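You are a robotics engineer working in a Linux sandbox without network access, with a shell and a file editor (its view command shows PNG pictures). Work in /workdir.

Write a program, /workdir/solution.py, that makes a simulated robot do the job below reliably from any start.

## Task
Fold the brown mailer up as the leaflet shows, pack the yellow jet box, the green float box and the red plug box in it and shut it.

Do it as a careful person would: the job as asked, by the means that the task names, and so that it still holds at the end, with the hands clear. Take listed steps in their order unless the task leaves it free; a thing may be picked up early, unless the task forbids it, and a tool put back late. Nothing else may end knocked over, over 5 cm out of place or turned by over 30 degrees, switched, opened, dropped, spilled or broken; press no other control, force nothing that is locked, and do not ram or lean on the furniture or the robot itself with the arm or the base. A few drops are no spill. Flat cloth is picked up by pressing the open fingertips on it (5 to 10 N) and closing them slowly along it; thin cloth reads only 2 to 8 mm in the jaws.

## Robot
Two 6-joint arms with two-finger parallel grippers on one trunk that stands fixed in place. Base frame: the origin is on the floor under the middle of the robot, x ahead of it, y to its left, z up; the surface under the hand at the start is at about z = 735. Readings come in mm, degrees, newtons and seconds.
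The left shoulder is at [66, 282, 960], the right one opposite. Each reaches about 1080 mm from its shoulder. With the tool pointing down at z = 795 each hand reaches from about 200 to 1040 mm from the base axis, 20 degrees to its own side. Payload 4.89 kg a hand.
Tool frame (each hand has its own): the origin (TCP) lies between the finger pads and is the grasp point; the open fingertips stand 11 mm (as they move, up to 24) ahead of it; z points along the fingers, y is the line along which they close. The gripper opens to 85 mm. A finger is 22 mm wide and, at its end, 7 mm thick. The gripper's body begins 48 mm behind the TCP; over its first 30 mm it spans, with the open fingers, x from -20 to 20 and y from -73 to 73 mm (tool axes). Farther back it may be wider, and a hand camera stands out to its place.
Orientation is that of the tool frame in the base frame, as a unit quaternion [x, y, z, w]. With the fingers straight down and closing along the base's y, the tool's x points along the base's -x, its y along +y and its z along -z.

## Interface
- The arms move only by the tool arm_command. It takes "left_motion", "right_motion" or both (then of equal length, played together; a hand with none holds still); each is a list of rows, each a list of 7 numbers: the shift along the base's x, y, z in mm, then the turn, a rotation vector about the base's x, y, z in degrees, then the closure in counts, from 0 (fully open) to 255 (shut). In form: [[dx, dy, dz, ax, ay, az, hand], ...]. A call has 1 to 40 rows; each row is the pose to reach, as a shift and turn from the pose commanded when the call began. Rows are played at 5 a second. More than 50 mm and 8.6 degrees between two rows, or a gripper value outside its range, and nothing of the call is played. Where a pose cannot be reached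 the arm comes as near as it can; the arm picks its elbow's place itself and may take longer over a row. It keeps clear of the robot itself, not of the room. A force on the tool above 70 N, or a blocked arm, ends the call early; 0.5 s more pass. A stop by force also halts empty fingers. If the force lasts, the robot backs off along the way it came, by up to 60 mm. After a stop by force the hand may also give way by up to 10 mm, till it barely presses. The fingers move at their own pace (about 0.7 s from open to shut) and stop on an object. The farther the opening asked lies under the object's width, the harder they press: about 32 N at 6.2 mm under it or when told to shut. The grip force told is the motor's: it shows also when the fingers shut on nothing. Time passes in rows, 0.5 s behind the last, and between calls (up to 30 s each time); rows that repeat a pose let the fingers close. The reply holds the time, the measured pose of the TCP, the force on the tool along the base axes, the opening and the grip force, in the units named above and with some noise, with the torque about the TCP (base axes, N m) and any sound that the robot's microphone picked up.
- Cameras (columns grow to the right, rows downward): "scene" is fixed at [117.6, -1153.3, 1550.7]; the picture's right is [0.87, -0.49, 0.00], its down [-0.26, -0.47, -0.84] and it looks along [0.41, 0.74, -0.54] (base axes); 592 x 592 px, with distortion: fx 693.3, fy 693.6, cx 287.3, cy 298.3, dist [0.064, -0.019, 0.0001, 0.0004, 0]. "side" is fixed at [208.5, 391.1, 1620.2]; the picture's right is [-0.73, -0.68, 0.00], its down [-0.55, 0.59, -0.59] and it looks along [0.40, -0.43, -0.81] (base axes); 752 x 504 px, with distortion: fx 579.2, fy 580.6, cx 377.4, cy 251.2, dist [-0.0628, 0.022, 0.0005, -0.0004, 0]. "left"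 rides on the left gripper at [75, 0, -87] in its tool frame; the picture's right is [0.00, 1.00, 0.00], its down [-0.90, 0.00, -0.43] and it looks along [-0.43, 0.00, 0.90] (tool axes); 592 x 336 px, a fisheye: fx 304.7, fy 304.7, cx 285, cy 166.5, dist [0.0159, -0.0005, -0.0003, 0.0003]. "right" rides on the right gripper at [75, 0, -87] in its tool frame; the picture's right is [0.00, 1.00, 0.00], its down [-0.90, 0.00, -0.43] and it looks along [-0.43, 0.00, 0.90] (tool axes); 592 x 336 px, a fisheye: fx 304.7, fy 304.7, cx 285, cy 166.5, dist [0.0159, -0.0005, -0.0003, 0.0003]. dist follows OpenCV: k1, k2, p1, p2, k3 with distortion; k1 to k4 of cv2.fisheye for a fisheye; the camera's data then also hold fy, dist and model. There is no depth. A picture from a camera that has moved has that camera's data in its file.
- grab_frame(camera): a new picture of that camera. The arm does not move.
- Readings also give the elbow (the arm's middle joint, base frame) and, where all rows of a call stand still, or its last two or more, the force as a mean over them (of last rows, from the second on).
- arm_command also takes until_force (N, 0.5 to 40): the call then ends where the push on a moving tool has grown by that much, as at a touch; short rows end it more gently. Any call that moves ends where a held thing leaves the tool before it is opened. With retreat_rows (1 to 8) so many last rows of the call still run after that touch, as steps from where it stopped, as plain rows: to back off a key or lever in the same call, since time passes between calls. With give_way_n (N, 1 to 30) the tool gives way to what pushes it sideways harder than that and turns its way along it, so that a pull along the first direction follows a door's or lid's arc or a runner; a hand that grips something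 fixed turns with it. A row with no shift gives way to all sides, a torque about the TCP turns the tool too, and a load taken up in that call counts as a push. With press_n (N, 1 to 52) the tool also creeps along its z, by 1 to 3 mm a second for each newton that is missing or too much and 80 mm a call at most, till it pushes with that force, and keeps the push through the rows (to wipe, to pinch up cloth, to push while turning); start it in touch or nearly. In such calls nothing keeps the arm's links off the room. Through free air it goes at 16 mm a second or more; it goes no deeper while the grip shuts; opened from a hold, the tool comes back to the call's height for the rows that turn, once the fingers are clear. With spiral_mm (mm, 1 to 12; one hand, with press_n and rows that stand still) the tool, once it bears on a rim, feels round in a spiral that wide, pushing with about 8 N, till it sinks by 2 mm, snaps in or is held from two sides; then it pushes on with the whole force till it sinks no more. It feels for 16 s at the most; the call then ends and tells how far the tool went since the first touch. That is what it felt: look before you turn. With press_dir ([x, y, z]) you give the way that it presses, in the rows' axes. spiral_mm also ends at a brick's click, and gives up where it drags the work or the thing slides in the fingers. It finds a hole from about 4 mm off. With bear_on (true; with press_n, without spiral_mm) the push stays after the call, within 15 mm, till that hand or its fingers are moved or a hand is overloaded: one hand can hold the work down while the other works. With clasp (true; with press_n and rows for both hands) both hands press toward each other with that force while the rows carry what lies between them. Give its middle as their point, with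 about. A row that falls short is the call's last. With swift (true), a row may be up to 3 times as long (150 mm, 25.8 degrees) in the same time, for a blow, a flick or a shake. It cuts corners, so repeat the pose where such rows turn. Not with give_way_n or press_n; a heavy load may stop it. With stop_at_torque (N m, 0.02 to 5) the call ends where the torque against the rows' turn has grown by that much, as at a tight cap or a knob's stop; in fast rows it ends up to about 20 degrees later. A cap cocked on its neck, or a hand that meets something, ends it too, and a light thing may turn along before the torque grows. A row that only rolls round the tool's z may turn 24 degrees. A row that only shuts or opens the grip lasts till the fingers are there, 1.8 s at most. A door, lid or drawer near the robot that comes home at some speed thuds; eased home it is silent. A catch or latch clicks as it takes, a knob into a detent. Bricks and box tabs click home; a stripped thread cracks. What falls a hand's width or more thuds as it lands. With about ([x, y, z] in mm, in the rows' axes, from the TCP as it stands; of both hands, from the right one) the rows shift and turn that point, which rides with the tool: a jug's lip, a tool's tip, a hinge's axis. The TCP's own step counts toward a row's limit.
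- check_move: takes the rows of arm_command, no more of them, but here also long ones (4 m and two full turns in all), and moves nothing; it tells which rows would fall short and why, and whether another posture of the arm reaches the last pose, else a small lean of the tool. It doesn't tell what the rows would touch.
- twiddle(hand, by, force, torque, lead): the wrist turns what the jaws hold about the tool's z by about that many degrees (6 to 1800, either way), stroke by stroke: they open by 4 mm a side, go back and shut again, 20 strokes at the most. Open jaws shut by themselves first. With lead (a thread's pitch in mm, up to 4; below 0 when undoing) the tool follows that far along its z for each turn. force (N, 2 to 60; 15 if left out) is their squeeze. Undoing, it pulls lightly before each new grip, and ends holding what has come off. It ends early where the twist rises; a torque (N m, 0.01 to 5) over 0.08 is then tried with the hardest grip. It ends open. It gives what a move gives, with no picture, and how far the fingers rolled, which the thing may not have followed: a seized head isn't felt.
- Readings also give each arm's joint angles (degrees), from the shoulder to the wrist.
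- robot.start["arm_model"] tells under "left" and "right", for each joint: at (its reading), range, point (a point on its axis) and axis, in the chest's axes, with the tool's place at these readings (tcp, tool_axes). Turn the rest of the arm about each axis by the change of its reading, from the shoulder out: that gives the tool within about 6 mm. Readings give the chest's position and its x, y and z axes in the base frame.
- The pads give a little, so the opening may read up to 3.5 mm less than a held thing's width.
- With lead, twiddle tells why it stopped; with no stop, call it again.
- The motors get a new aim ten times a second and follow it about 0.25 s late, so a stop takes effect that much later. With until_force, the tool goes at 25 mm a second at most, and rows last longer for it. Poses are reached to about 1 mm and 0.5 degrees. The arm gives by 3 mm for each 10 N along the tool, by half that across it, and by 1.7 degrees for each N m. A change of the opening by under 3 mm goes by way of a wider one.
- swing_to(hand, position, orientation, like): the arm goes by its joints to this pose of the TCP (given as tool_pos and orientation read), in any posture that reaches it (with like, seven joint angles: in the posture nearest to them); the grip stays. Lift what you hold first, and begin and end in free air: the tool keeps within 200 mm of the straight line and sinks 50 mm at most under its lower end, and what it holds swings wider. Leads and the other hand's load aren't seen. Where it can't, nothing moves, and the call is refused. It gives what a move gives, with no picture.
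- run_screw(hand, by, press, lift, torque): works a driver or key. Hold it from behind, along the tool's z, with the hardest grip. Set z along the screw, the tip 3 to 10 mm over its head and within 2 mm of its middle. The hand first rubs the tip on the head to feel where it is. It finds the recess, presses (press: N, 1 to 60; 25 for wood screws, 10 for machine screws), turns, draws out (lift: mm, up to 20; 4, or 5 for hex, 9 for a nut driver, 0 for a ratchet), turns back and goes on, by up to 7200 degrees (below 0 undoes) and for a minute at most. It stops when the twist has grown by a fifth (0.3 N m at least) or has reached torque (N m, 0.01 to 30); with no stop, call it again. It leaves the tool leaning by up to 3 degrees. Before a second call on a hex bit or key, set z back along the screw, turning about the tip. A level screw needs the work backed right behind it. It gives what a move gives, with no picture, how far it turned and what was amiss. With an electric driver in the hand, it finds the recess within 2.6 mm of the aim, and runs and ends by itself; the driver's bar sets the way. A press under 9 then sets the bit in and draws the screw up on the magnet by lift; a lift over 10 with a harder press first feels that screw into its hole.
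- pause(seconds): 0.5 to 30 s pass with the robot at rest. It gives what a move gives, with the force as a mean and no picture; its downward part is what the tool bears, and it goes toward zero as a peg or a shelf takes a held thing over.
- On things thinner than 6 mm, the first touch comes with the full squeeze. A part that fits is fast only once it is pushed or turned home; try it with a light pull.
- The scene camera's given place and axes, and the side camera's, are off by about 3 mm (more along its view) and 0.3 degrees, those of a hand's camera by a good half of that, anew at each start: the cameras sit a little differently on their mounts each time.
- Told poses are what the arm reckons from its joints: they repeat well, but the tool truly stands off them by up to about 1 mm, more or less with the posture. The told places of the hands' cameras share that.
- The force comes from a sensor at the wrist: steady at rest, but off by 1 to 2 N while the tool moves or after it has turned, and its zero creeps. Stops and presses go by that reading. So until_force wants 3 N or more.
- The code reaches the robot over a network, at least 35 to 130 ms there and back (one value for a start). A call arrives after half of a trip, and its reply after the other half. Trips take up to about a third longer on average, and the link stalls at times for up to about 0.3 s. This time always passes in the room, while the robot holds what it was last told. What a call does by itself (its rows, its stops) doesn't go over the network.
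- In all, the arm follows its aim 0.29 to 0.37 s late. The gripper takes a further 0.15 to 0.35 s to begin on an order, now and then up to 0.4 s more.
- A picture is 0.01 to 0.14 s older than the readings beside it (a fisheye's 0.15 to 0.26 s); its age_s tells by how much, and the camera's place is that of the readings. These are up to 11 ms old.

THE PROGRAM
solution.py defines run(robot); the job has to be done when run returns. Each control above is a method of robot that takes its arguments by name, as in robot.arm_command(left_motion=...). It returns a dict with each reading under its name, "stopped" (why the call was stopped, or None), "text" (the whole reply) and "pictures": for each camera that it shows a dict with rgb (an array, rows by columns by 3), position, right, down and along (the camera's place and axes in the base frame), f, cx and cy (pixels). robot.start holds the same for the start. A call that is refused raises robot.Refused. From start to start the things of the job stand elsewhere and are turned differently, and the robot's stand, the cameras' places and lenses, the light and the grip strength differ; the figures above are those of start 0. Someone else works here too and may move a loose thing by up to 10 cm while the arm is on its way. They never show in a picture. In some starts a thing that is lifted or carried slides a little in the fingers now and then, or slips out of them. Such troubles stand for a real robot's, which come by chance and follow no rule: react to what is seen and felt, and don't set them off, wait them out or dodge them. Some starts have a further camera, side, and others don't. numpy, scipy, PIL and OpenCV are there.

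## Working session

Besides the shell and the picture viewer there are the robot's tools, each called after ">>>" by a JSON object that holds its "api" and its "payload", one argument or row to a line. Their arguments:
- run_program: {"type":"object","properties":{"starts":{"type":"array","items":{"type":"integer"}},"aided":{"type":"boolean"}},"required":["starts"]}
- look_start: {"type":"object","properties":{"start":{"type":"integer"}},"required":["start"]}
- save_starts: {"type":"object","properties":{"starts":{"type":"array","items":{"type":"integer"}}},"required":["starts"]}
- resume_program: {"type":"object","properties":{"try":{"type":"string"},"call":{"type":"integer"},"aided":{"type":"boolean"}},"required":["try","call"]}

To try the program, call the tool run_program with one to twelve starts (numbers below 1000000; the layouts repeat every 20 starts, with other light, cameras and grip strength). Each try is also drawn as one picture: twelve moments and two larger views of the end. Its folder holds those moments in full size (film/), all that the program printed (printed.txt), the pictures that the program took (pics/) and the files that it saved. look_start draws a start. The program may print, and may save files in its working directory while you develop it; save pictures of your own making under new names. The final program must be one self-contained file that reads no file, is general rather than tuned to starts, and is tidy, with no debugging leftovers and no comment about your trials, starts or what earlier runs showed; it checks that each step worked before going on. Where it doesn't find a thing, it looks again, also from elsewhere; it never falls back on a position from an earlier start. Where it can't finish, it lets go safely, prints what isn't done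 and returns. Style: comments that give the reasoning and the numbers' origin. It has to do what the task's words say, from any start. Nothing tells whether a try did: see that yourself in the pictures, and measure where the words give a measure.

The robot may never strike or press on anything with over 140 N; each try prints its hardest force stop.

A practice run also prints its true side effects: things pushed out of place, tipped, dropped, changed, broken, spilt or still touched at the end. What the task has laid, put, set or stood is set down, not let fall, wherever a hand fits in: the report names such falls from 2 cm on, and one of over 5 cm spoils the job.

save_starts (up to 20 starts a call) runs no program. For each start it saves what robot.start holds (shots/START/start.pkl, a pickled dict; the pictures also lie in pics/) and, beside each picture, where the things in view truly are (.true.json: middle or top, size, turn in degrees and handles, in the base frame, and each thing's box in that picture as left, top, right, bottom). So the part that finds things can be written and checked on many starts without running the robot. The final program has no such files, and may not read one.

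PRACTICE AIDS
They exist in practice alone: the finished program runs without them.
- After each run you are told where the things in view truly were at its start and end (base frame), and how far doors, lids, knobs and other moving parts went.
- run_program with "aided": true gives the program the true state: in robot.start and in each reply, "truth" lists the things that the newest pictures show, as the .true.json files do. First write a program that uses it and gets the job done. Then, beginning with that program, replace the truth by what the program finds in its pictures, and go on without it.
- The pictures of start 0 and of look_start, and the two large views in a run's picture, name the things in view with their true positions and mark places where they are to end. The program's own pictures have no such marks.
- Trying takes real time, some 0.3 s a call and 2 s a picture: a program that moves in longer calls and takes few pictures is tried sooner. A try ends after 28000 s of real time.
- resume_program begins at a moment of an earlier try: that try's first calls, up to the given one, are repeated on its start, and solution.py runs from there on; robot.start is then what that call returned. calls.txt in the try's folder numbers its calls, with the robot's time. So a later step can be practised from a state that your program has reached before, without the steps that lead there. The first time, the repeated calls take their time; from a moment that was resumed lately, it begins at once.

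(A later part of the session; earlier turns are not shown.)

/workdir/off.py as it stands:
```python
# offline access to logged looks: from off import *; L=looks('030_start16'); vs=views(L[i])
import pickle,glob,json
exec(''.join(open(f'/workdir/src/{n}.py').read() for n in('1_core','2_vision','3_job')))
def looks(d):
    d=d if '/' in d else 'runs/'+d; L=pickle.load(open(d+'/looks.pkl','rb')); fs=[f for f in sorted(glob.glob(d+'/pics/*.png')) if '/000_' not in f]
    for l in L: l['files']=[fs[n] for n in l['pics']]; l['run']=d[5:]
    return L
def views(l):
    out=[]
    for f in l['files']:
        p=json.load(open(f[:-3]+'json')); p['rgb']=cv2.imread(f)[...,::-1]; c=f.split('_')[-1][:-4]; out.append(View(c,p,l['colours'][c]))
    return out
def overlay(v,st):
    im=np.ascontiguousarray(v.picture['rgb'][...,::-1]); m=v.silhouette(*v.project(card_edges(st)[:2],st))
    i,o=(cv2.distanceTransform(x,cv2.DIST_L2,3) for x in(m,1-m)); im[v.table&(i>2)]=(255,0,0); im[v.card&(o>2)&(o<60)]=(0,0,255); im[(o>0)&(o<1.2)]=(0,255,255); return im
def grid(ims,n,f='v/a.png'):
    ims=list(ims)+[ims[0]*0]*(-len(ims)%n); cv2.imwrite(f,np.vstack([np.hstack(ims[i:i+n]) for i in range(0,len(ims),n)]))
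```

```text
truly, at the start (base frame, mm): brown mailer middle [597.0, 108.0, 736.0], turned -62.0 degrees; yellow jet box middle [618.0, 336.0, 743.0], turned -170.0 degrees; brown mailer inside top [601.0, 110.0, 738.0], turned -62.0 degrees; green float box middle [745.0, 469.0, 747.0], turned 38.0 degrees; red plug box middle [660.0, -151.0, 746.0], turned -10.0 degrees; brown mailer right inner wall middle [687.0, -61.0, 736.0], turned to 0.0 degrees (shut 90.0, open 0.0); brown mailer right wall top middle [671.0, -30.0, 736.0], turned to 0.0 degrees (shut 90.0, open 0.0); brown mailer right outer wall middle [654.0, 1.0, 736.0], turned to -0.0 degrees (shut 90.0, open 0.0); brown mailer right front ear middle [573.0, -28.0, 736.0], turned to -0.0 degrees (shut 90.0, open 0.0); brown mailer right back ear middle [723.0, 52.0, 736.0], turned to 0.0 degrees (shut 90.0, open 0.0); brown mailer left inner wall middle [507.0, 278.0, 736.0], turned to 0.0 degrees (shut 90.0, open 0.0); brown mailer left wall top middle [523.0, 247.0, 736.0], turned to 0.0 degrees (shut 90.0, open 0.0); brown mailer front wall middle [521.0, 68.0, 736.0], turned to 0.0 degrees (shut 90.0, open 0.0); mailer leaflet middle [865.0, -299.0, 868.0], turned -91.0 degrees; brown mailer left outer wall middle [540.0, 215.0, 736.0], turned to -0.0 degrees (shut 90.0, open 0.0); brown mailer left back ear middle [621.0, 244.0, 736.0], turned to 0.0 degrees (shut 90.0, open 0.0)
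truly, at the end (base frame, mm): brown mailer middle [561.0, 131.0, 736.0], turned -88.0 degrees; yellow jet box middle [562.0, 150.0, 746.0], turned -179.0 degrees; brown mailer inside top [565.0, 131.0, 738.0], turned -88.0 degrees; green float box middle [563.0, 159.0, 767.0], turned 2.0 degrees; red plug box middle [565.0, 100.0, 749.0], turned 1.0 degrees; brown mailer left wall top middle [558.0, 216.0, 801.0], turned to 93.1 degrees (shut 90.0, open 0.0); brown mailer right wall top middle [563.0, 46.0, 801.0], turned to 91.7 degrees (shut 90.0, open 0.0); brown mailer left outer wall middle [558.0, 219.0, 769.0], turned to 89.6 degrees (shut 90.0, open 0.0); brown mailer right outer wall middle [563.0, 42.0, 769.0], turned to 89.6 degrees (shut 90.0, open 0.0); brown mailer left lid wing middle [561.0, 208.0, 775.0], turned to 90.7 degrees (shut 90.0, open 0.0); brown mailer right lid wing middle [566.0, 54.0, 775.0], turned to 90.2 degrees (shut 90.0, open 0.0); brown mailer left front ear middle [528.0, 215.0, 768.0], turned to 89.5 degrees (shut 90.0, open 0.0); brown mailer left inner wall middle [559.0, 212.0, 769.0], turned to 86.3 degrees (shut 90.0, open 0.0); brown mailer right front ear middle [533.0, 45.0, 768.0], turned to 89.5 degrees (shut 90.0, open 0.0); brown mailer right inner wall middle [563.0, 49.0, 769.0], turned to 87.6 degrees (shut 90.0, open 0.0); brown mailer left back ear middle [589.0, 217.0, 768.0], turned to 89.5 degrees (shut 90.0, open 0.0)
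truly, parts that move: brown mailer right inner wall turns from 90 (shut) to 0 (open) degrees: 0 at the start, 0 to 134.1 on the way, 87.6 at the end; brown mailer right wall top turns from 90 (shut) to 0 (open) degrees: 0 at the start, -0.9 to 92.1 on the way, 91.7 at the end; brown mailer right outer wall turns from 90 (shut) to 0 (open) degrees: -0 at the start, -0 to 90.4 on the way, 89.6 at the end; brown mailer right front ear turns from 90 (shut) to 0 (open) degrees: -0 at the start, -69.3 to 159.6 on the way, 89.5 at the end; brown mailer right back ear turns from 90 (shut) to 0 (open) degrees: 0 at the start, -72.2 to 152.5 on the way, 89.5 at the end; brown mailer left inner wall turns from 90 (shut) to 0 (open) degrees: 0 at the start, 0 to 136 on the way, 86.3 at the end; brown mailer left wall top turns from 90 (shut) to 0 (open) degrees: 0 at the start, -0.9 to 94.5 on the way, 93.1 at the end; brown mailer front wall turns from 90 (shut) to 0 (open) degrees: 0 at the start, 0 to 160.7 on the way, 89.6 at the end
The mailer is folded, packed and shut.

start 4012: the program ran to its end; ended at 578 s after 293 calls; force stops 0; side effects: none; picture: runs/055_start4012/film.png
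truly, at the start (base frame, mm): brown mailer middle [545.0, -15.0, 736.0], turned -69.0 degrees; yellow jet box middle [498.0, 269.0, 743.0], turned 94.0 degrees; brown mailer inside top [548.0, -14.0, 738.0], turned -69.0 degrees; green float box middle [780.0, 346.0, 747.0], turned 125.0 degrees; red plug box middle [582.0, -302.0, 746.0], turned 124.0 degrees; brown mailer left lid wing middle [667.0, 141.0, 736.0], turned to 0.0 degrees (shut 90.0, open 0.0); brown mailer right inner wall middle [615.0, -194.0, 736.0], turned to 0.0 degrees (shut 90.0, open 0.0); brown mailer right wall top middle [602.0, -161.0, 736.0], turned to 0.0 degrees (shut 90.0, open 0.0); brown mailer right outer wall middle [589.0, -128.0, 736.0], turned to -0.0 degrees (shut 90.0, open 0.0); mailer leaflet middle [796.0, -423.0, 868.0], turned -83.0 degrees; brown mailer right front ear middle [505.0, -147.0, 736.0], turned to -0.0 degrees (shut 90.0, open 0.0); brown mailer left back ear middle [584.0, 117.0, 736.0], turned to 0.0 degrees (shut 90.0, open 0.0); brown mailer right back ear middle [663.0, -85.0, 736.0], turned to 0.0 degrees (shut 90.0, open 0.0); brown mailer tuck flap middle [780.0, 77.0, 736.0], turned to -0.0 degrees (shut 90.0, open 0.0); brown mailer left inner wall middle [474.0, 164.0, 736.0], turned to 0.0 degrees (shut 90.0, open 0.0); brown mailer left wall top middle [487.0, 131.0, 736.0], turned to 0.0 degrees (shut 90.0, open 0.0)
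truly, at the end (base frame, mm): brown mailer middle [519.0, 12.0, 736.0], turned -86.0 degrees; yellow jet box middle [520.0, 32.0, 746.0], turned -176.0 degrees; brown mailer inside top [523.0, 13.0, 738.0], turned -86.0 degrees; green float box middle [522.0, 40.0, 767.0], turned -176.0 degrees; red plug box middle [525.0, -19.0, 749.0], turned -176.0 degrees; brown mailer left wall top middle [514.0, 97.0, 801.0], turned to 92.6 degrees (shut 90.0, open 0.0); brown mailer right wall top middle [525.0, -73.0, 801.0], turned to 91.1 degrees (shut 90.0, open 0.0); brown mailer left outer wall middle [514.0, 101.0, 769.0], turned to 89.6 degrees (shut 90.0, open 0.0); brown mailer right outer wall middle [525.0, -76.0, 769.0], turned to 89.6 degrees (shut 90.0, open 0.0); brown mailer left lid wing middle [517.0, 89.0, 775.0], turned to 90.4 degrees (shut 90.0, open 0.0); brown mailer right lid wing middle [527.0, -64.0, 775.0], turned to 90.7 degrees (shut 90.0, open 0.0); brown mailer left front ear middle [484.0, 95.0, 768.0], turned to 89.5 degrees (shut 90.0, open 0.0); brown mailer left inner wall middle [514.0, 94.0, 769.0], turned to 86.7 degrees (shut 90.0, open 0.0); brown mailer right inner wall middle [525.0, -69.0, 769.0], turned to 88.2 degrees (shut 90.0, open 0.0); brown mailer right front ear middle [495.0, -74.0, 768.0], turned to 89.5 degrees (shut 90.0, open 0.0); brown mailer left back ear middle [544.0, 99.0, 768.0], turned to 89.5 degrees (shut 90.0, open 0.0)
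truly, parts that move: brown mailer left lid wing turns from 90 (shut) to 0 (open) degrees: 0 at the start, 0 to 159.9 on the way, 90.4 at the end; brown mailer right inner wall turns from 90 (shut) to 0 (open) degrees: 0 at the start, 0 to 132.5 on the way, 88.2 at the end; brown mailer right wall top turns from 90 (shut) to 0 (open) degrees: 0 at the start, -0.9 to 91.6 on the way, 91.1 at the end; brown mailer right outer wall turns from 90 (shut) to 0 (open) degrees: -0 at the start, -0 to 90.4 on the way, 89.6 at the end; brown mailer right front ear turns from 90 (shut) to 0 (open) degrees: -0 at the start, -74.5 to 159.4 on the way, 89.5 at the end; brown mailer left back ear turns from 90 (shut) to 0 (open) degrees: 0 at the start, -71 to 157 on the way, 89.5 at the end; brown mailer right back ear turns from 90 (shut) to 0 (open) degrees: 0 at the start, -71 to 153.9 on the way, 89.5 at the end; brown mailer tuck flap turns from 90 (shut) to 0 (open) degrees: -0 at the start, -10.8 to 121.5 on the way, 87.1 at the end
The mailer is folded, packed and shut.

start 4013: the program ran to its end; ended at 581 s after 293 calls; force stops 0; side effects: none; picture: runs/055_start4013/film.png
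truly, at the start (base frame, mm): brown mailer middle [701.0, 120.0, 736.0], turned -88.0 degrees; yellow jet box middle [756.0, 440.0, 743.0], turned -6.0 degrees; brown mailer inside top [705.0, 120.0, 738.0], turned -88.0 degrees; green float box middle [600.0, 438.0, 747.0], turned 171.0 degrees; red plug box middle [612.0, -331.0, 746.0], turned -159.0 degrees; brown mailer right front ear middle [620.0, 9.0, 736.0], turned to -0.0 degrees (shut 90.0, open 0.0); brown mailer right inner wall middle [707.0, -72.0, 736.0], turned to 0.0 degrees (shut 90.0, open 0.0); brown mailer right wall top middle [706.0, -37.0, 736.0], turned to 0.0 degrees (shut 90.0, open 0.0); brown mailer right outer wall middle [705.0, -1.0, 736.0], turned to -0.0 degrees (shut 90.0, open 0.0); brown mailer left front ear middle [613.0, 226.0, 736.0], turned to -0.0 degrees (shut 90.0, open 0.0); brown mailer left inner wall middle [696.0, 312.0, 736.0], turned to 0.0 degrees (shut 90.0, open 0.0); brown mailer front wall middle [615.0, 117.0, 736.0], turned to 0.0 degrees (shut 90.0, open 0.0); brown mailer left wall top middle [697.0, 277.0, 736.0], turned to 0.0 degrees (shut 90.0, open 0.0); brown mailer left outer wall middle [698.0, 241.0, 736.0], turned to -0.0 degrees (shut 90.0, open 0.0); brown mailer right back ear middle [790.0, 14.0, 736.0], turned to 0.0 degrees (shut 90.0, open 0.0); mailer leaflet middle [856.0, -329.0, 868.0], turned -90.0 degrees
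truly, at the end (base frame, mm): brown mailer middle [604.0, 203.0, 736.0], turned -88.0 degrees; yellow jet box middle [605.0, 229.0, 746.0], turned 2.0 degrees; brown mailer inside top [608.0, 203.0, 738.0], turned -88.0 degrees; green float box middle [606.0, 236.0, 767.0], turned -178.0 degrees; red plug box middle [607.0, 173.0, 749.0], turned -178.0 degrees; brown mailer right wall top middle [607.0, 118.0, 802.0], turned to 88.2 degrees (shut 90.0, open 0.0); brown mailer left wall top middle [602.0, 288.0, 801.0], turned to 91.0 degrees (shut 90.0, open 0.0); brown mailer right outer wall middle [607.0, 115.0, 769.0], turned to 89.6 degrees (shut 90.0, open 0.0); brown mailer left outer wall middle [601.0, 292.0, 769.0], turned to 89.6 degrees (shut 90.0, open 0.0); brown mailer left lid wing middle [605.0, 280.0, 775.0], turned to 89.9 degrees (shut 90.0, open 0.0); brown mailer right lid wing middle [610.0, 127.0, 775.0], turned to 90.6 degrees (shut 90.0, open 0.0); brown mailer right inner wall middle [607.0, 122.0, 770.0], turned to 91.1 degrees (shut 90.0, open 0.0); brown mailer left inner wall middle [602.0, 285.0, 769.0], turned to 88.3 degrees (shut 90.0, open 0.0); brown mailer left front ear middle [571.0, 287.0, 768.0], turned to 89.5 degrees (shut 90.0, open 0.0); brown mailer right front ear middle [577.0, 117.0, 768.0], turned to 89.5 degrees (shut 90.0, open 0.0); brown mailer right back ear middle [637.0, 119.0, 768.0], turned to 89.5 degrees (shut 90.0, open 0.0)
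truly, parts that move: brown mailer right front ear turns from 90 (shut) to 0 (open) degrees: -0 at the start, -69.5 to 159 on the way, 89.5 at the end; brown mailer right inner wall turns from 90 (shut) to 0 (open) degrees: 0 at the start, 0 to 127.4 on the way, 91.1 at the end; brown mailer right wall top turns from 90 (shut) to 0 (open) degrees: 0 at the start, -0.8 to 88.6 on the way, 88.2 at the end; brown mailer right outer wall turns from 90 (shut) to 0 (open) degrees: -0 at the start, -0 to 90.5 on the way, 89.6 at the end; brown mailer left front ear turns from 90 (shut) to 0 (open) degrees: -0 at the start, -69.5 to 160.1 on the way, 89.5 at the end; brown mailer left inner wall turns from 90 (shut) to 0 (open) degrees: 0 at the start, 0 to 131.9 on the way, 88.3 at the end; brown mailer front wall turns from 90 (shut) to 0 (open) degrees: 0 at the start, 0 to 160.7 on the way, 89.9 at the end; brown mailer left wall top turns from 90 (shut) to 0 (open) degrees: 0 at the start, -0.9 to 91.3 on the way, 91 at the end
The mailer is folded, packed and shut.

start 4015: the program ran to its end; ended at 642 s after 310 calls; force stops 0; side effects: none; picture: runs/055_start4015/film.png
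truly, at the start (base frame, mm): brown mailer middle [600.0, 39.0, 736.0], turned -88.0 degrees; yellow jet box middle [500.0, 207.0, 743.0], turned -21.0 degrees; brown mailer inside top [604.0, 40.0, 738.0], turned -88.0 degrees; green float box middle [718.0, 289.0, 747.0], turned -166.0 degrees; red plug box middle [567.0, -466.0, 746.0], turned -22.0 degrees; mailer leaflet middle [836.0, -485.0, 868.0], turned -89.0 degrees; brown mailer left inner wall middle [594.0, 231.0, 736.0], turned to 0.0 degrees (shut 90.0, open 0.0); brown mailer left wall top middle [595.0, 196.0, 736.0], turned to 0.0 degrees (shut 90.0, open 0.0); brown mailer left back ear middle [682.0, 151.0, 736.0], turned to 0.0 degrees (shut 90.0, open 0.0); brown mailer left outer wall middle [596.0, 160.0, 736.0], turned to -0.0 degrees (shut 90.0, open 0.0); brown mailer left lid wing middle [768.0, 146.0, 736.0], turned to 0.0 degrees (shut 90.0, open 0.0); brown mailer left front ear middle [512.0, 145.0, 736.0], turned to -0.0 degrees (shut 90.0, open 0.0); brown mailer right inner wall middle [607.0, -152.0, 736.0], turned to 0.0 degrees (shut 90.0, open 0.0); brown mailer right wall top middle [606.0, -117.0, 736.0], turned to 0.0 degrees (shut 90.0, open 0.0); brown mailer back wall middle [687.0, 42.0, 736.0], turned to -0.0 degrees (shut 90.0, open 0.0); brown mailer lid middle [772.0, 45.0, 736.0], turned to -0.0 degrees (shut 90.0, open 0.0)
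truly, at the end (base frame, mm): brown mailer middle [528.0, -49.0, 736.0], turned -90.0 degrees; yellow jet box middle [531.0, -28.0, 746.0], turned 0.0 degrees; brown mailer inside top [532.0, -49.0, 738.0], turned -90.0 degrees; green float box middle [531.0, -19.0, 767.0], turned -179.0 degrees; red plug box middle [530.0, -80.0, 749.0], turned 0.0 degrees; brown mailer left wall top middle [528.0, 36.0, 801.0], turned to 92.7 degrees (shut 90.0, open 0.0); brown mailer right wall top middle [528.0, -135.0, 801.0], turned to 91.0 degrees (shut 90.0, open 0.0); brown mailer left outer wall middle [528.0, 39.0, 769.0], turned to 89.6 degrees (shut 90.0, open 0.0); brown mailer left lid wing middle [531.0, 28.0, 775.0], turned to 90.2 degrees (shut 90.0, open 0.0); brown mailer right outer wall middle [528.0, -138.0, 769.0], turned to 89.6 degrees (shut 90.0, open 0.0); brown mailer left front ear middle [498.0, 36.0, 768.0], turned to 89.5 degrees (shut 90.0, open 0.0); brown mailer left inner wall middle [528.0, 32.0, 769.0], turned to 86.6 degrees (shut 90.0, open 0.0); brown mailer right lid wing middle [531.0, -126.0, 775.0], turned to 90.1 degrees (shut 90.0, open 0.0); brown mailer right inner wall middle [528.0, -131.0, 769.0], turned to 88.3 degrees (shut 90.0, open 0.0); brown mailer right front ear middle [498.0, -134.0, 768.0], turned to 89.5 degrees (shut 90.0, open 0.0); brown mailer left back ear middle [558.0, 36.0, 768.0], turned to 89.5 degrees (shut 90.0, open 0.0)
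truly, parts that move: brown mailer left inner wall turns from 90 (shut) to 0 (open) degrees: 0 at the start, 0 to 132 on the way, 86.6 at the end; brown mailer left wall top turns from 90 (shut) to 0 (open) degrees: 0 at the start, 0 to 93 on the way, 92.7 at the end; brown mailer left back ear turns from 90 (shut) to 0 (open) degrees: 0 at the start, -71.4 to 153.1 on the way, 89.5 at the end; brown mailer left outer wall turns from 90 (shut) to 0 (open) degrees: -0 at the start, -0 to 90.4 on the way, 89.6 at the end; brown mailer left lid wing turns from 90 (shut) to 0 (open) degrees: 0 at the start, 0 to 159.4 on the way, 90.2 at the end; brown mailer left front ear turns from 90 (shut) to 0 (open) degrees: -0 at the start, -72.1 to 157.9 on the way, 89.5 at the end; brown mailer right inner wall turns from 90 (shut) to 0 (open) degrees: 0 at the start, 0 to 109.5 on the way, 88.3 at the end; brown mailer right wall top turns from 90 (shut) to 0 (open) degrees: 0 at the start, -0.9 to 92.8 on the way, 91 at the end
Could not fold the tuck: the fingers measure 0.0 mm, not the tuck
The mailer is folded, packed and shut.
```

```bash
cd /workdir && cp solution.py bak/solution_055.py && rm -rf bak/src_055 && cp -r src bak/src_055; ls runs/055_start4004 runs/055_start4004/pics | head -120; grep -n "ITEMS =" -A3 src/2_vision.py; head -c 1500 runs/055_start4004/calls.txt
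```

```text
runs/055_start4004:
calls.txt
film
film.png
pics
printed.txt
solution.py

runs/055_start4004/pics:
000_left.json
000_left.png
000_right.json
000_right.png
000_scene.json
000_scene.png
000_side.json
000_side.png
003_left.json
003_left.png
004_right.json
004_right.png
007_left.json
007_left.png
008_right.json
008_right.png
012_left.json
012_left.png
017_left.json
017_left.png
030_left.json
030_left.png
035_left.json
035_left.png
048_right.json
048_right.png
053_right.json
053_right.png
065_left.json
065_left.png
066_right.json
066_right.png
073_left.json
073_left.png
074_right.json
074_right.png
081_left.json
081_left.png
082_right.json
082_right.png
084_left.json
084_left.png
085_right.json
085_right.png
088_left.json
088_left.png
089_right.json
089_right.png
091_left.json
091_left.png
092_right.json
092_right.png
109_left.json
109_left.png
110_right.json
110_right.png
117_left.json
117_left.png
118_right.json
118_right.png
129_left.json
129_left.png
130_right.json
130_right.png
140_left.json
140_left.png
141_right.json
141_right.png
158_left.json
158_left.png
159_right.json
159_right.png
175_left.json
175_left.png
176_right.json
176_right.png
207_left.json
207_left.png
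208_right.json
208_right.png
238_left.json
238_left.png
239_right.json
239_right.png
242_left.json
242_left.png
246_left.json
246_left.png
256_left.json
256_left.png
257_right.json
257_right.png
260_left.json
260_left.png
264_left.json
264_left.png
277_left.json
277_left.png
278_right.json
278_right.png
281_left.json
281_left.png
286_left.json
286_left.png
298_left.json
298_left.png
299_right.json
299_right.png
302_left.json
302_left.png
307_left.json
5:ITEMS = {YELLOW: (70, 45, 17), GREEN: (60, 50, 24), RED: (85, 22, 22)}      # length, width, height
6-# log(red / blue) over the table's own is about 0.5 on card and 0.1 on grey or white.
7-CARD_WARMTH = 0.28
8-# A plan of everything the arms can reach, in cells of 5 mm: rows run along x, columns along y.
1 1.4 s arm_command
2 3.5 s arm_command
3 3.7 s grab_frame
4 3.8 s grab_frame
5 6.4 s arm_command
6 6.5 s grab_frame
7 6.7 s grab_frame
8 10.2 s arm_command
9 12.4 s arm_command
10 12.5 s grab_frame
11 14.5 s arm_command
12 16.9 s arm_command
13 18.3 s arm_command
14 18.4 s grab_frame
15 20.8 s arm_command
16 23.2 s arm_command
17 24.9 s arm_command
18 27.9 s arm_command
19 29.5 s arm_command
20 31.0 s arm_command
21 33.0 s arm_command
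22 35.8 s arm_command
23 38.8 s arm_command
24 39.0 s grab_frame
25 41.9 s arm_command
26 44.3 s arm_command
27 45.7 s arm_command
28 45.8 s grab_frame
29 48.2 s arm_command
30 50.6 s arm_command
31 53.7 s arm_command
32 56.6 s arm_command
33 58.2 s arm_command
34 59.8 s arm_command
35 61.7 s arm_command
36 63.8 s arm_command
37 66.0 s arm_command
38 66.2 s grab_frame
39 68.9 s arm_command
40 71.3 s arm_command
41 72.6 s arm_command
42 72.8 s grab_frame
43 75.1 s arm_command
44 76.7 s arm_command
45 79.7 s arm_command
46 82.6 s arm_command
47 84.2 s arm_command
48 85.7 s arm_command
49 87.7 s arm_command
50 89.9 s arm_command
51 90.0 s grab_frame
52 90.2 s grab_frame
53 94.0 s arm_command
54 99.0 s arm_command
55 100.2 s arm_command
56 103.1 s arm_command
57 103.2 s grab_frame
58 103.4 s grab_frame
59 107.3 s arm_command
60 109.2 s arm_command
61 110.4 s arm_command
62 113.2 s arm_command
63 113.3 s grab_frame
64 113.5 s grab_frame
65 117.3 s arm_command
66 117.5 s grab_frame
67 117.6 s grab_frame
68 123.2 s arm_command
69 123.3 s grab_frame
70
```

View /workdir/runs/055_start4004/film.png

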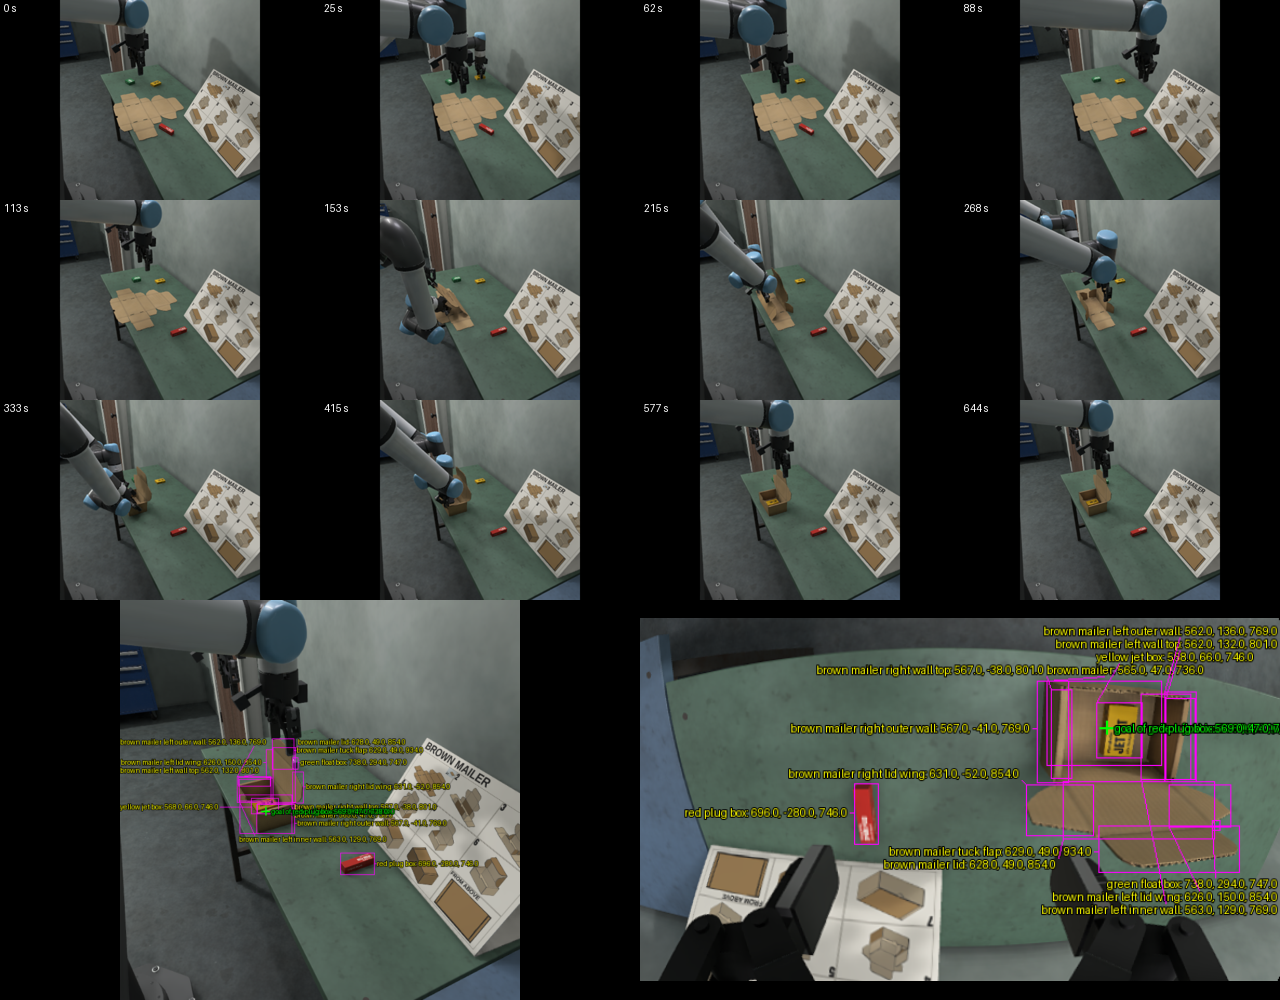

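```bash
cd /workdir && cat src/2_vision.py
```

```text
# ---------------------------------------------------------------- vision

YELLOW, GREEN, RED = 'yellow jet box', 'green float box', 'red plug box'
ITEMS = {YELLOW: (70, 45, 17), GREEN: (60, 50, 24), RED: (85, 22, 22)}      # length, width, height
# log(red / blue) over the table's own is about 0.5 on card and 0.1 on grey or white.
CARD_WARMTH = 0.28
# A plan of everything the arms can reach, in cells of 5 mm: rows run along x, columns along y.
CELL = 5.0
PLAN = np.stack(np.meshgrid(np.arange(150, 1200, CELL), np.arange(-900, 900, CELL), [TABLE_Z],
                            indexing='ij'), axis=-1)[:, :, 0]


def sample(image, pixels):
    """Bilinear values of an image at (column, row) pixels of any shape; 0 outside."""
    return ndimage.map_coordinates(image.astype(np.float32), [pixels[..., 1], pixels[..., 0]], order=1)


def plan_cells(points):
    """(column, row) in the plan of base-frame points."""
    return ((np.asarray(points)[..., :2] - PLAN[0, 0, :2]) / CELL)[..., ::-1]


def largest_part(mask):
    labels, count = ndimage.label(mask)
    return labels == 1 + np.argmax(np.bincount(labels.ravel())[1:]) if count else mask


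class View:
    """One picture with its camera, and its pixels sorted by colour."""

    def __init__(self, camera, picture, table_colour=None):
        self.camera, self.picture = camera, picture
        self.rgb = cv2.GaussianBlur(np.asarray(picture['rgb'], np.float32), (0, 0), 0.7)
        log = np.log(self.rgb + 4)
        colour = np.dstack([log[..., 0] - log[..., 1], log[..., 2] - log[..., 1], log.max(axis=2)])
        # Each camera has its own cast and gain, so colours count from the green table's.
        self.table_colour = self._table_colour(colour) if table_colour is None else table_colour
        red, blue, light = np.moveaxis(colour - self.table_colour, 2, 0)
        self.warmth = red - blue
        lit = light > -1.1                      # darker than that are the black hands
        self.table = lit & (abs(red) < 0.1) & (abs(blue) < 0.1)
        self.card = lit & (self.warmth > CARD_WARMTH) & (red < 0.55) & (blue > -0.5)
        self.mailer = largest_part(self.card)   # not its drawings on the leaflet
        self.white = (light > 0.25) & (red > 0.1) & (self.warmth < CARD_WARMTH)
        self.backdrop = self.table | ((light > -0.4) & (self.warmth < CARD_WARMTH))
        # Each limit lies between the box's print and the card or table next to it in hue.
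        self.item = {RED: lit & (red > 0.65) & (blue > -0.35),
                     YELLOW: lit & (blue < -0.55) & (red > 0.2) & (red < 0.6),
                     GREEN: lit & (red < -0.16) & (blue < -0.08)}

    def _table_colour(self, colour):
        """The commonest colour among the greener half of what lies ahead of the robot."""
        pixels = self.project(PLAN[(abs(PLAN[..., 0] - 680) < 200) & (abs(PLAN[..., 1]) < 500)])
        seen = np.stack([sample(colour[..., k], pixels) for k in range(3)], axis=1)
        seen = seen[seen[:, 2] > 4.2]                               # in the picture, and not the dark hands
        if len(seen) < 100:
            raise Setback(f'the {self.camera} camera does not show the table')
        seen = seen[seen[:, 1] < np.median(seen[:, 1]) + 0.12]      # not the bluish floor
        seen = seen[seen[:, 0] <= np.percentile(seen[:, 0], 5) + 0.1]
        return np.median(seen, axis=0)

    def project(self, points, state=None):
        """Pixels of base-frame points. A state may hold this camera's error on its mount."""
        picture = self.picture
        mount = np.array([(state or {}).get((self.camera, k), 0.0) for k in range(6)])
        axes = np.array([picture['right'], picture['down'], picture['along']])
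        local = ((points - np.array(picture['position'])) @ axes.T - mount[:3]) @ turn(mount[3:], 1)
        across, ahead = local[..., :2], local[..., 2:]
        radius = np.maximum(np.linalg.norm(across, axis=-1, keepdims=True), 1e-9)
        k = picture.get('dist', [0] * 5)
        if picture.get('model') == 'fisheye':
            r = np.arctan2(radius, ahead)
            bent = r * np.polyval([k[3], k[2], k[1], k[0], 1], r * r)
        else:   # the tangential terms stay under a fifth of a pixel
            r = radius / np.maximum(ahead, 1e-3)
            bent = r * np.polyval([k[4], k[1], k[0], 1], np.minimum(r * r, 1.5))
        return (across / radius * bent * [picture['f'], picture.get('fy', picture['f'])]
                + [picture['cx'], picture['cy']])

    def silhouette(self, outer, inner):
        """The model's mask, from the pixels of its edge points on either face."""
        mask = np.zeros(self.card.shape, np.uint8)
        for pixels in (outer, (outer + inner) / 2, inner):
            for name in PANELS:
                cv2.fillPoly(mask, [np.round(pixels[EDGE_PANEL == name] * 8).astype(np.int32)], 1, shift=3)
        return cv2.morphologyEx(mask, cv2.MORPH_CLOSE, np.ones((3, 3), np.uint8))

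    def match_outline(self, state, edges, reach):
        """Pairs the model's silhouette with the card's outline, up to `reach` pixels across it.
        Returns the faces and numbers of the paired edge points, their normals and pixels found."""
        outer, inner, ahead = self.project(np.array([edges[0], edges[1], edges[0] + edges[2]]), state)
        mask = self.silhouette(outer, inner)
        normal = (ahead - outer)[:, ::-1] * [1, -1]
        normal /= np.linalg.norm(normal, axis=1, keepdims=True) + 1e-9
        index, normal = np.tile(np.arange(len(outer)), 2), np.r_[normal, -normal]
        face = (np.sum((inner - outer)[index] * normal, axis=1) > 0).astype(int)
        start = np.array([outer, inner])[face, index]
        # An edge point is on the silhouette if there is model behind it and none beyond.
        behind, *beyond = (sample(mask, start + k * normal) for k in (-4, 2, 5))
        keep = (behind > 0.9) & (sum(beyond) < 0.3)
        face, index, normal, start = face[keep], index[keep], normal[keep], start[keep]

        # The outline is where card gives way to backdrop, not to a finger or a small box.
        steps = np.arange(-reach - 2, reach + 4)
        line = start[:, None] + steps[:, None] * normal[:, None]
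        over = sample(self.warmth, line) - CARD_WARMTH
        here, after = over[:, 2:-3], over[:, 3:-2]
        crossing = ((here > 0) & (after <= 0) & (sample(self.card, line)[:, :-5] > 0.9)
                    & (sample(self.backdrop, line)[:, 5:] > 0.9))
        offsets = np.where(crossing, steps[2:-3] + here / np.maximum(here - after, 1e-6), np.inf)
        offset = np.take_along_axis(offsets, abs(offsets).argmin(axis=1)[:, None], axis=1)
        keep = np.isfinite(offset[:, 0])
        return face[keep], index[keep], normal[keep], start[keep] + offset[keep] * normal[keep]

    def mismatch(self, state):
        """Pixels where the model and the picture plainly differ, and the model's pixels of card."""
        mask = self.silhouette(*self.project(card_edges(state)[:2], state))
        inside, outside = (cv2.distanceTransform(m, cv2.DIST_L2, 3) for m in (mask, 1 - mask))
        wrong = (self.table & (inside > 2)) | (self.mailer & (outside > 2) & (outside < 60))
        return wrong.sum(), (self.mailer & (inside > 0)).sum()


def misfit(views, state):
    """The share of the mailer's picture area that the model gets wrong."""
    wrong, right = np.sum([view.mismatch(state) for view in views], axis=0)
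    return (wrong + 1) / (wrong + right + 1)


def fit_outline(views, state, doubt, reaches=(24, 24, 12, 12, 6, 3, 3)):
    """Gauss-Newton fit of the model's silhouette to the views. `doubt` names the free entries
    of the state, each with how far off it may well be."""
    state, keys = dict(state), list(doubt)
    prior = np.array([state.get(key, 0.0) for key in keys], float)
    values, stiffness = prior.copy(), np.array([doubt[key] for key in keys], float) ** -2
    for reach in reaches:
        state.update(zip(keys, values))
        nudged = [state] + [{**state, key: state[key] + 0.05} for key in keys]
        edges = [card_edges(each) for each in nudged]
        errors = []
        for view in views:
            face, index, normal, found = view.match_outline(state, edges[0], reach)
            errors.append([np.sum((view.project(points[face, index], each) - found) * normal, axis=1)
                           for each, points in zip(nudged, edges)])
        errors = np.concatenate(errors, axis=1)
        slopes = (errors[1:] - errors[0]) / 0.05
        weighted = slopes * 0.5 / (1 + (errors[0] / (reach / 4)) ** 2) ** 2     # outliers fade
        values -= np.linalg.solve(weighted @ slopes.T + np.diag(stiffness),
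                                  weighted @ errors[0] + stiffness * (values - prior))
    state.update(zip(keys, values))
    return state


def fit_mailer(views, state, expected):
    """The mailer's pose and angles. Each crease in `expected` starts from that angle, unless
    another one plainly suits the pictures better."""
    def tried_out(guess):
        for crease in expected:
            rival = min(({**guess, crease: angle} for angle in range(-30, 121, 15)), key=wrong)
            guess = rival if wrong(rival) < wrong(guess) - 0.004 else guess
        return guess

    wrong, start = partial(misfit, views), {**state, **expected}
    doubt = {'x': 10, 'y': 10, 'yaw': 5, **{crease: 5 for crease in CREASES}}
    state = fit_outline(views, start, doubt)
    if wrong(state) > 0.1:      # about one panel's area: a fold failed, or the mailer was moved up to 10 cm
        moved = min(({**start, 'x': start['x'] + x, 'y': start['y'] + y, 'yaw': start['yaw'] + yaw}
                     for x in range(-120, 121, 24) for y in range(-120, 121, 24) for yaw in (-18, 0, 18)),
                    key=wrong)
        state = min([state] + [fit_outline(views, guess, doubt) for guess in (tried_out(start), moved)],
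                    key=wrong)
    state = fit_outline(views, tried_out(state), doubt, (12, 6, 3, 3))
    if wrong(state) > 0.2:
        raise Setback('the mailer does not look as it should')
    return state


def plan_votes(views, kind, height=0):
    """For each cell of the plan, how many views show `kind(view)` there at that height."""
    return sum(sample(kind(view), view.project(PLAN + height * W)) for view in views)


def footprint(state):
    """The cells of the plan that the mailer covers."""
    cells, mask = plan_cells(card_edges(state)[0]), np.zeros(PLAN.shape[:2], np.uint8)
    for name in PANELS:
        cv2.fillPoly(mask, [np.round(cells[EDGE_PANEL == name]).astype(np.int32)], 1)
    return mask > 0


def find_blank(views):
    """The flat blank's rough pose anywhere on the table: card inside its outline, none round it."""
    card, table = plan_votes(views, lambda v: v.card), plan_votes(views, lambda v: v.table)
    evidence = ((card - table) / np.maximum(card + table, 1)).astype(np.float32)
    half, found = 64, []        # cells: the blank reaches 286 mm from its origin
    for yaw in range(-180, 180, 4):
        shape = footprint({'x': PLAN[half, 0, 0], 'y': PLAN[0, half, 1], 'yaw': yaw})
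        shape = shape[:2 * half + 1, :2 * half + 1]
        score = cv2.filter2D(evidence, -1, 2.0 * shape - ndimage.binary_dilation(shape, iterations=5),
                             borderType=cv2.BORDER_CONSTANT)
        found.append((score.max(), *PLAN[np.unravel_index(score.argmax(), score.shape)][:2], yaw))
    return dict(zip(('x', 'y', 'yaw'), max(found)[1:]))


def find_table(views, state):
    """The table top's and the leaflet's cells in the plan. The leaflet stands where some view
    shows white paper and none shows the table."""
    bare = ndimage.binary_opening(plan_votes(views, lambda v: v.table) > 0.6, np.ones((3, 3)))
    blank = ndimage.binary_dilation(footprint(state), iterations=2)
    bare &= largest_part(bare | blank)
    # The top is the rectangle of rows with over 200 mm of table in them and columns with over 60 mm.
    rows, columns = (np.flatnonzero(bare.sum(axis=axis) > least) for axis, least in ((1, 40), (0, 12)))
    if not len(rows) or not len(columns):
        raise Setback('the table top was not seen')
    table = np.zeros_like(bare)
    table[rows[0]:rows[-1] + 1, columns[0]:columns[-1] + 1] = True
    paper = ndimage.binary_closing(plan_votes(views, lambda v: v.white) > 0.6, np.ones((15, 15)))
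    return table, largest_part(ndimage.binary_opening(table & paper & ~bare & ~blank, np.ones((9, 9))))


def spot_item(views, name, table):
    """Roughly where on the table a small box's colour is thickest, or None."""
    height = ITEMS[name][2]
    votes = ndimage.gaussian_filter(plan_votes(views, lambda v: v.item[name], 0.7 * height) * table, 4)
    return PLAN[np.unravel_index(votes.argmax(), votes.shape)][:2] if votes.max() > 0.15 else None


def fit_item(view, state, name, near):
    """(x, y, yaw) of a small box on the table within 45 mm of `near`, or None. Its top is a
    rectangle of known size, filled by its colour or by glare, with an edge on each side."""
    *size, height = ITEMS[name]
    filled = np.maximum(view.item[name], 0.45 * view.white)

    def best_at(centre, yaw, span, step):
        along, across = (np.arange(-side / 2 - span, side / 2 + span, step) for side in size)
        axes, foot = turn(W, yaw), np.array([*centre, TABLE_Z])
        points = along[:, None, None] * axes[:, 0] + across[:, None] * axes[:, 1] + foot + height * W
        pixels = view.project(points, state).astype(np.float32)
        flat = np.log(cv2.remap(view.rgb, pixels, None, cv2.INTER_LINEAR, borderMode=cv2.BORDER_REPLICATE) + 10)
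        camera = (view.picture['position'] - foot) @ axes
        fill = ndimage.uniform_filter(sample(filled, pixels), [int(side / step) for side in size])
        score = fill
        for axis in (0, 1):
            edge = np.minimum(np.linalg.norm(np.gradient(flat, axis=axis), axis=2) / step, 0.3)
            edge = ndimage.uniform_filter1d(edge, int(0.85 * size[1 - axis] / step), axis=1 - axis)
            for way in (-1, 1):     # on a side that faces the camera, the outline is its foot
                out = size[axis] / 2 + max(way * camera[axis] - size[axis] / 2, 0) * height / camera[2]
                score = score * np.sqrt(abs(ndimage.shift(edge, -np.eye(2)[axis] * way * out / step, order=1)))
        best = np.unravel_index(score.argmax(), score.shape)
        return score[best], fill[best], *points[best][:2], yaw

    # A coarse search in steps of 5 degrees and 1.5 mm, then a fine one round its best.
    _, _, x, y, yaw = max(best_at(near, yaw, 60, 1.5) for yaw in range(-90, 90, 5))
    score, fill, *pose = max(best_at((x, y), yaw + more, 25, 0.6) for more in range(-4, 5))
    return np.array(pose) if fill > 0.3 and score > 0.002 else None
```

```bash
cd /workdir && cat mont.py | head -30; ls runs/055_start4004/pics | grep png | tr '\n' ' '; sed -n 215,262p runs/055_start4004/calls.txt | tr '\n' ';'; cat runs/055_start4004/printed.txt; cat mkresume.py; cat dev/harness.py
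```

```text
import cv2,numpy as np,glob,sys
# mont.py run scale cols pattern...
d=sorted(glob.glob(f'runs/{sys.argv[1]}*'))[-1]; sc=float(sys.argv[2]); nc=int(sys.argv[3])
fs=[f for p in sys.argv[4:] for f in sorted(glob.glob(f'{d}/pics/{p}.png')) if '/000_' not in f]
ims=[]
for f in fs:
    im=cv2.resize(cv2.imread(f),None,fx=sc,fy=sc,interpolation=cv2.INTER_AREA if sc<1 else cv2.INTER_CUBIC); cv2.putText(im,f.split('/')[-1][:-4],(3,14),0,.5,(0,255,255)); ims.append(im)
rows=[]
for i in range(0,len(ims),nc):
    r=ims[i:i+nc]; H=max(x.shape[0] for x in r); rows.append(np.hstack([np.pad(x,((0,H-x.shape[0]),(0,0),(0,0))) for x in r]))
Wd=max(r.shape[1] for r in rows); cv2.imwrite('v/a.png',np.vstack([np.pad(r,((0,0),(0,Wd-r.shape[1]),(0,0))) for r in rows]))
000_left.png 000_right.png 000_scene.png 000_side.png 003_left.png 004_right.png 007_left.png 008_right.png 012_left.png 017_left.png 030_left.png 035_left.png 048_right.png 053_right.png 065_left.png 066_right.png 073_left.png 074_right.png 081_left.png 082_right.png 084_left.png 085_right.png 088_left.png 089_right.png 091_left.png 092_right.png 109_left.png 110_right.png 117_left.png 118_right.png 129_left.png 130_right.png 140_left.png 141_right.png 158_left.png 159_right.png 175_left.png 176_right.png 207_left.png 208_right.png 238_left.png 239_right.png 242_left.png 246_left.png 256_left.png 257_right.png 260_left.png 264_left.png 277_left.png 278_right.png 281_left.png 286_left.png 298_left.png 299_right.png 302_left.png 307_left.png 319_left.png 320_right.png 324_left.png 328_left.png 332_left.png 345_left.png 346_right.png 349_left.png 353_left.png 357_left.png 370_left.png 371_right.png 374_left.png 378_left.png 215 451.4 s grab_frame;216 451.6 s grab_frame;217 453.8 s arm_command;218 455.3 s arm_command;219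 455.5 s grab_frame;220 457.7 s arm_command;221 460.1 s arm_command;222 461.4 s arm_command;223 461.5 s grab_frame;224 464.2 s arm_command;225 466.6 s arm_command;226 467.7 s arm_command;227 469.5 s arm_command;228 471.3 s arm_command;229 473.3 s arm_command;230 474.7 s arm_command;231 476.2 s arm_command;232 477.4 s arm_command;233 479.2 s arm_command;234 480.9 s arm_command;235 481.1 s grab_frame;236 481.2 s grab_frame;237 484.7 s arm_command;238 486.3 s arm_command;239 486.4 s grab_frame;240 488.7 s arm_command;241 491.0 s arm_command;242 492.4 s arm_command;243 492.5 s grab_frame;244 495.1 s arm_command;245 497.3 s arm_command;246 498.4 s arm_command;247 500.2 s arm_command;248 501.8 s arm_command;249 503.7 s arm_command;250 505.1 s arm_command;251 506.7 s arm_command;252 507.8 s arm_command;253 509.6 s arm_command;254 511.4 s arm_command;255 511.6 s grab_frame;256 511.7 s grab_frame;257 515.4 s arm_command;258 517.0 s arm_command;259 517.1 s grab_frame;260 519.4 s arm_command;261 521.8 s arm_command;262 523.1 s arm_command;Could not pack the green float box: the fingers measure 45.2 mm, not the green float box
Could not pack the green float box: the fingers measure 44.8 mm, not the green float box
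Could not pack the green float box: the fingers measure 44.8 mm, not the green float box
Could not pack the green float box: the fingers measure 44.8 mm, not the green float box
Could not pack the green float box: the fingers measure 44.8 mm, not the green float box
Could not pack the green float box: the fingers measure 44.8 mm, not the green float box
Not done: pack the green float box, pack the red plug box, fold the right wing, fold the left wing, fold the tuck, shut the lid
# mkresume.py RUN STEP CALL : rebuild stepN.pkl of a clean run from its pictures (CALL = 2nd picture of the look before)
import sys
from off import *
run,step,call=sys.argv[1],int(sys.argv[2]),int(sys.argv[3]); col={}
fs=[f for f in sorted(glob.glob(f'runs/{run}/pics/*.png')) if '/000_' not in f and int(f.split('/')[-1][:3])<=call]
def V_(f):
    p=json.load(open(f[:-3]+'json')); p['rgb']=cv2.imread(f)[...,::-1]; c=f.split('_')[-1][:-4]; v=View(c,p,col.get(c)); col[c]=v.table_colour; return v
vs=[V_(f) for f in fs]; st=fit_outline(vs[:4],find_blank(vs[:4]),frame(30,30,10)); table,leaf=find_table(vs[:4],st); spots={n:spot_item(vs[:4],n,table) for n in ITEMS}
i=[i for i in range(len(vs)-5) if all(abs(vs[i+k].picture['right'][0])>.9 for k in range(4)) and [v.camera[0] for v in vs[i:i+6]]==list('lrlrlr')][-1]
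mounts={(h,k):1.5 if k<3 else .2 for h in HANDS for k in range(6)}
st=fit_outline(vs[i:i+6],fit_outline(vs[i-2:i],find_blank(vs[i-2:i]),frame(30,30,10)),{**frame(10,10,3),'front':2,**mounts})
d=pickle.load(open(f'runs/043_start40/step{step}.pkl','rb'))
if step>1: st=fit_mailer(vs[-2:],{**st,**{c:d['state'][c] for c in CREASES}},{})
print({k:round(float(v),1) for k,v in st.items() if k not in CREASES})
d.update(colours=col,state=st,table=table,leaflet=leaf,spots=spots,views=[(v.camera,v.picture) for v in vs[-2:]],call=call,aim={},truth={})
pickle.dump(d,open(f'runs/{run}/step{step}.pkl','wb'))

# ---------------- dev harness
import sys as _sys, pickle as _pk, time as _tm
_F=open('log.txt','w'); _N={'call':0,'pic':0,'look':0}; _T={}; _OLD={}; _B=[]; _T0=_tm.time(); _LOOKS=[]
def _say(*a): print(*a,file=_F,flush=True)
def _short(n):
    w=n.split(); return {'front':'F','back':'B','lid':'Lid','tuck':'T'}[n] if len(w)==1 else w[0][0].upper()+''.join(x[0] for x in w[1:])
def _truth(o):
    for t in o.get('truth',[]):
        n=t['name']
        if 'now' in t: _T[n[13:].replace('wall top','top').replace(' wall','').replace('lid wing','wing').replace(' flap','')]=t['now']
        elif n=='brown mailer': _T.update(x=t['centre'][0],y=t['centre'][1],yaw=wrap(t['yaw']+90),tilt=t['tilt'])
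        elif n in ITEMS: _T[n]=(*t['centre'],t['yaw'],t['tilt'])
    ch={k:v for k,v in _T.items() if (v!=_OLD.get(k) if k in ITEMS else abs(v-_OLD.get(k,0))>(1.5 if k in PANELS else .8))}; _OLD.update(ch)
    return ' '.join(f'{k[:3]}={[round(x) for x in v]}'.replace(' ','') if k in ITEMS else f'{_short(k) if k in PANELS else k}={v:.0f}' for k,v in ch.items())
def _where():
    f=_sys._getframe(2)
    while f.f_code.co_name in('_send','move','pinch','view','views_from','<listcomp>','arm_command','grab_frame'): f=f.f_back
    return f'{f.f_code.co_name[:12]}+{f.f_lineno-f.f_code.co_firstlineno}'
class _Rob:
    def __init__(s,r): s.r=r; s.Refused=r.Refused; s.start=r.start
    def arm_command(s,**k):
        _N['call']+=1; o=s.r.arm_command(**k); b=_B[0]; t=f"{_N['call']} {_where()} t={o['t']:.0f}"; st=b.state or frame(0,0); A=turn(W,st['yaw'])
        for h in HANDS:
            if h+'_motion' not in k and not o['stopped']: continue
            p=np.array(o[h+'_tool_pos']); z=Rotation.from_quat(o[h+'_orientation']).as_matrix()[:,2]; aim=b.arms.aim[h].place+k.get(h+'_motion',[[0,0,0]])[-1][:3]
            t+=f" |{h[0]}{np.round((p+24*z-to_base(st,[0,0,0]))@A).astype(int).tolist()} e{np.round((p-aim)@A,1).tolist()} F{np.round(np.array(o[h+'_wrist_force'])@A).astype(int).tolist()} o{o[h+'_opening']}".replace(', ',',')
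        if o['stopped']: t+=' STOP:'+str(o['stopped'])[:70]
        for ln in o['text'].split('\n'):
            if not ln.startswith(('t:','left_','right_','chest','stopped','stops so far','left joints allow','right joints allow')): t+=' TXT:'+ln[:150]
        _say(t,_truth(o)); return o
    def grab_frame(s,camera):
        _N['call']+=1; o=s.r.grab_frame(camera=camera); o['pictures'][camera]['n']=_N['pic']; t=_truth(o)
        if t: _say(_N['call'],'pic',_N['pic'],t)
        _N['pic']+=1; return o
    def __getattr__(s,n):
        def f(**k): _N['call']+=1; o=getattr(s.r,n)(**k); _say(_N['call'],n,_truth(o)); return o
        return f
def _rec(kind,views,**k):
    _LOOKS.append(dict(kind=kind,pics=[v.picture.get('n') for v in views],truth=dict(_T),colours=_B[0].colours,**k)); _pk.dump(_LOOKS,open('looks.pkl','wb'))
def _report(views,st):
    e=' '.join(f"{k}{wrap(st[k]-_T[k]):+.1f}" if k in _T else f'{k}={st[k]:.1f}' for k in('x','y','yaw'))
    e+=' '+' '.join(f"{_short(k)}={st[k]:.0f}"+(f"/{_T[k]:.0f}" if k in _T else '') for k in PANELS if k in st and abs(st[k]-_T.get(k,0))>(4 if _T else 8))
    _say('LOOK',[v.picture.get('n') for v in views],e,f'misfit={misfit(views,st):.3f}')
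_fm=fit_mailer
def fit_mailer(views,state,expected,*a,**k):
    st=_fm(views,state,expected,*a,**k); _rec('look',views,state=dict(state),expected=expected,result=st); _report(views,st); return st
_fo=fit_outline
def fit_outline(views,state,doubt,*a,**k):
    st=_fo(views,state,doubt,*a,**k); who=_sys._getframe(1).f_code.co_name
    if who in('survey','lay_ready','calibrate','locate_blank'):
        _rec(who,views,state=dict(state),doubt=doubt,result=st); _report(views,st)
        if who=='calibrate': _say('MOUNT',[[round(st[h,k],2) for k in range(6)] for h in HANDS])
    return st
_fi=fit_item
def fit_item(view,state,name,near,*a,**k):
    r=_fi(view,state,name,near,*a,**k); _rec('item',[view],state=dict(state),name=name,near=near,result=r); t=_T.get(name)
    _say('ITEM',view.picture.get('n'),name[:3],r if r is None or t is None else np.round([r[0]-t[0],r[1]-t[1],wrap(r[2]-t[3],180)],1)); return r
_init=Bench.__init__
def _binit(b,robot):
    _B.append(b)
    if _RESUME: robot.start={**robot.start,'pictures':{}}
    _init(b,robot)
    if _RESUME:
        d=_pk.load(open(f'/workdir/runs/{_RESUME[0]}/step{_RESUME[1]}.pkl','rb')); _N['call']=d.pop('call')
        b.arms.aim.update({h:Pose(*p) for h,p in d.pop('aim').items()}); _T.update(d.pop('truth')); d['views']=[View(c,p,d['colours'][c]) for c,p in d['views']]; b.__dict__.update(d); b.packed=b.packed or {}
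Bench.__init__=_binit
def _wrap(i,name,step):
    def f(b):
        if _RESUME and i<_RESUME[1] or i in _SKIP: return
        if i>_LAST: raise SystemExit(0)
        _say(f"STEP {i} {name} try {b.attempt} call {_N['call']} real {_tm.time()-_T0:.0f}")
        if not b.attempt:
            d={k:v for k,v in b.__dict__.items() if k not in('robot','arms','move','attempt')}
            _pk.dump(dict(d,views=[(v.camera,v.picture) for v in b.views],call=_N['call'],aim={h:tuple(p) for h,p in b.arms.aim.items()},truth=dict(_T)),open(f'step{i}.pkl','wb'))
        try: step(b)
        except Setback as e:
            _say('SETBACK',name,e); _N['sb']=_N.get('sb',0)+1
            if _N['sb']>=_ABORT: print('ABORT',name,e); b.robot.grab_frame(camera='scene'); raise SystemExit(0)
            raise
    return name,f
STEPS=[_wrap(i,*x) for i,x in enumerate(STEPS)]
_run=run
def run(robot): _truth(robot.start); _run(_Rob(robot))
```

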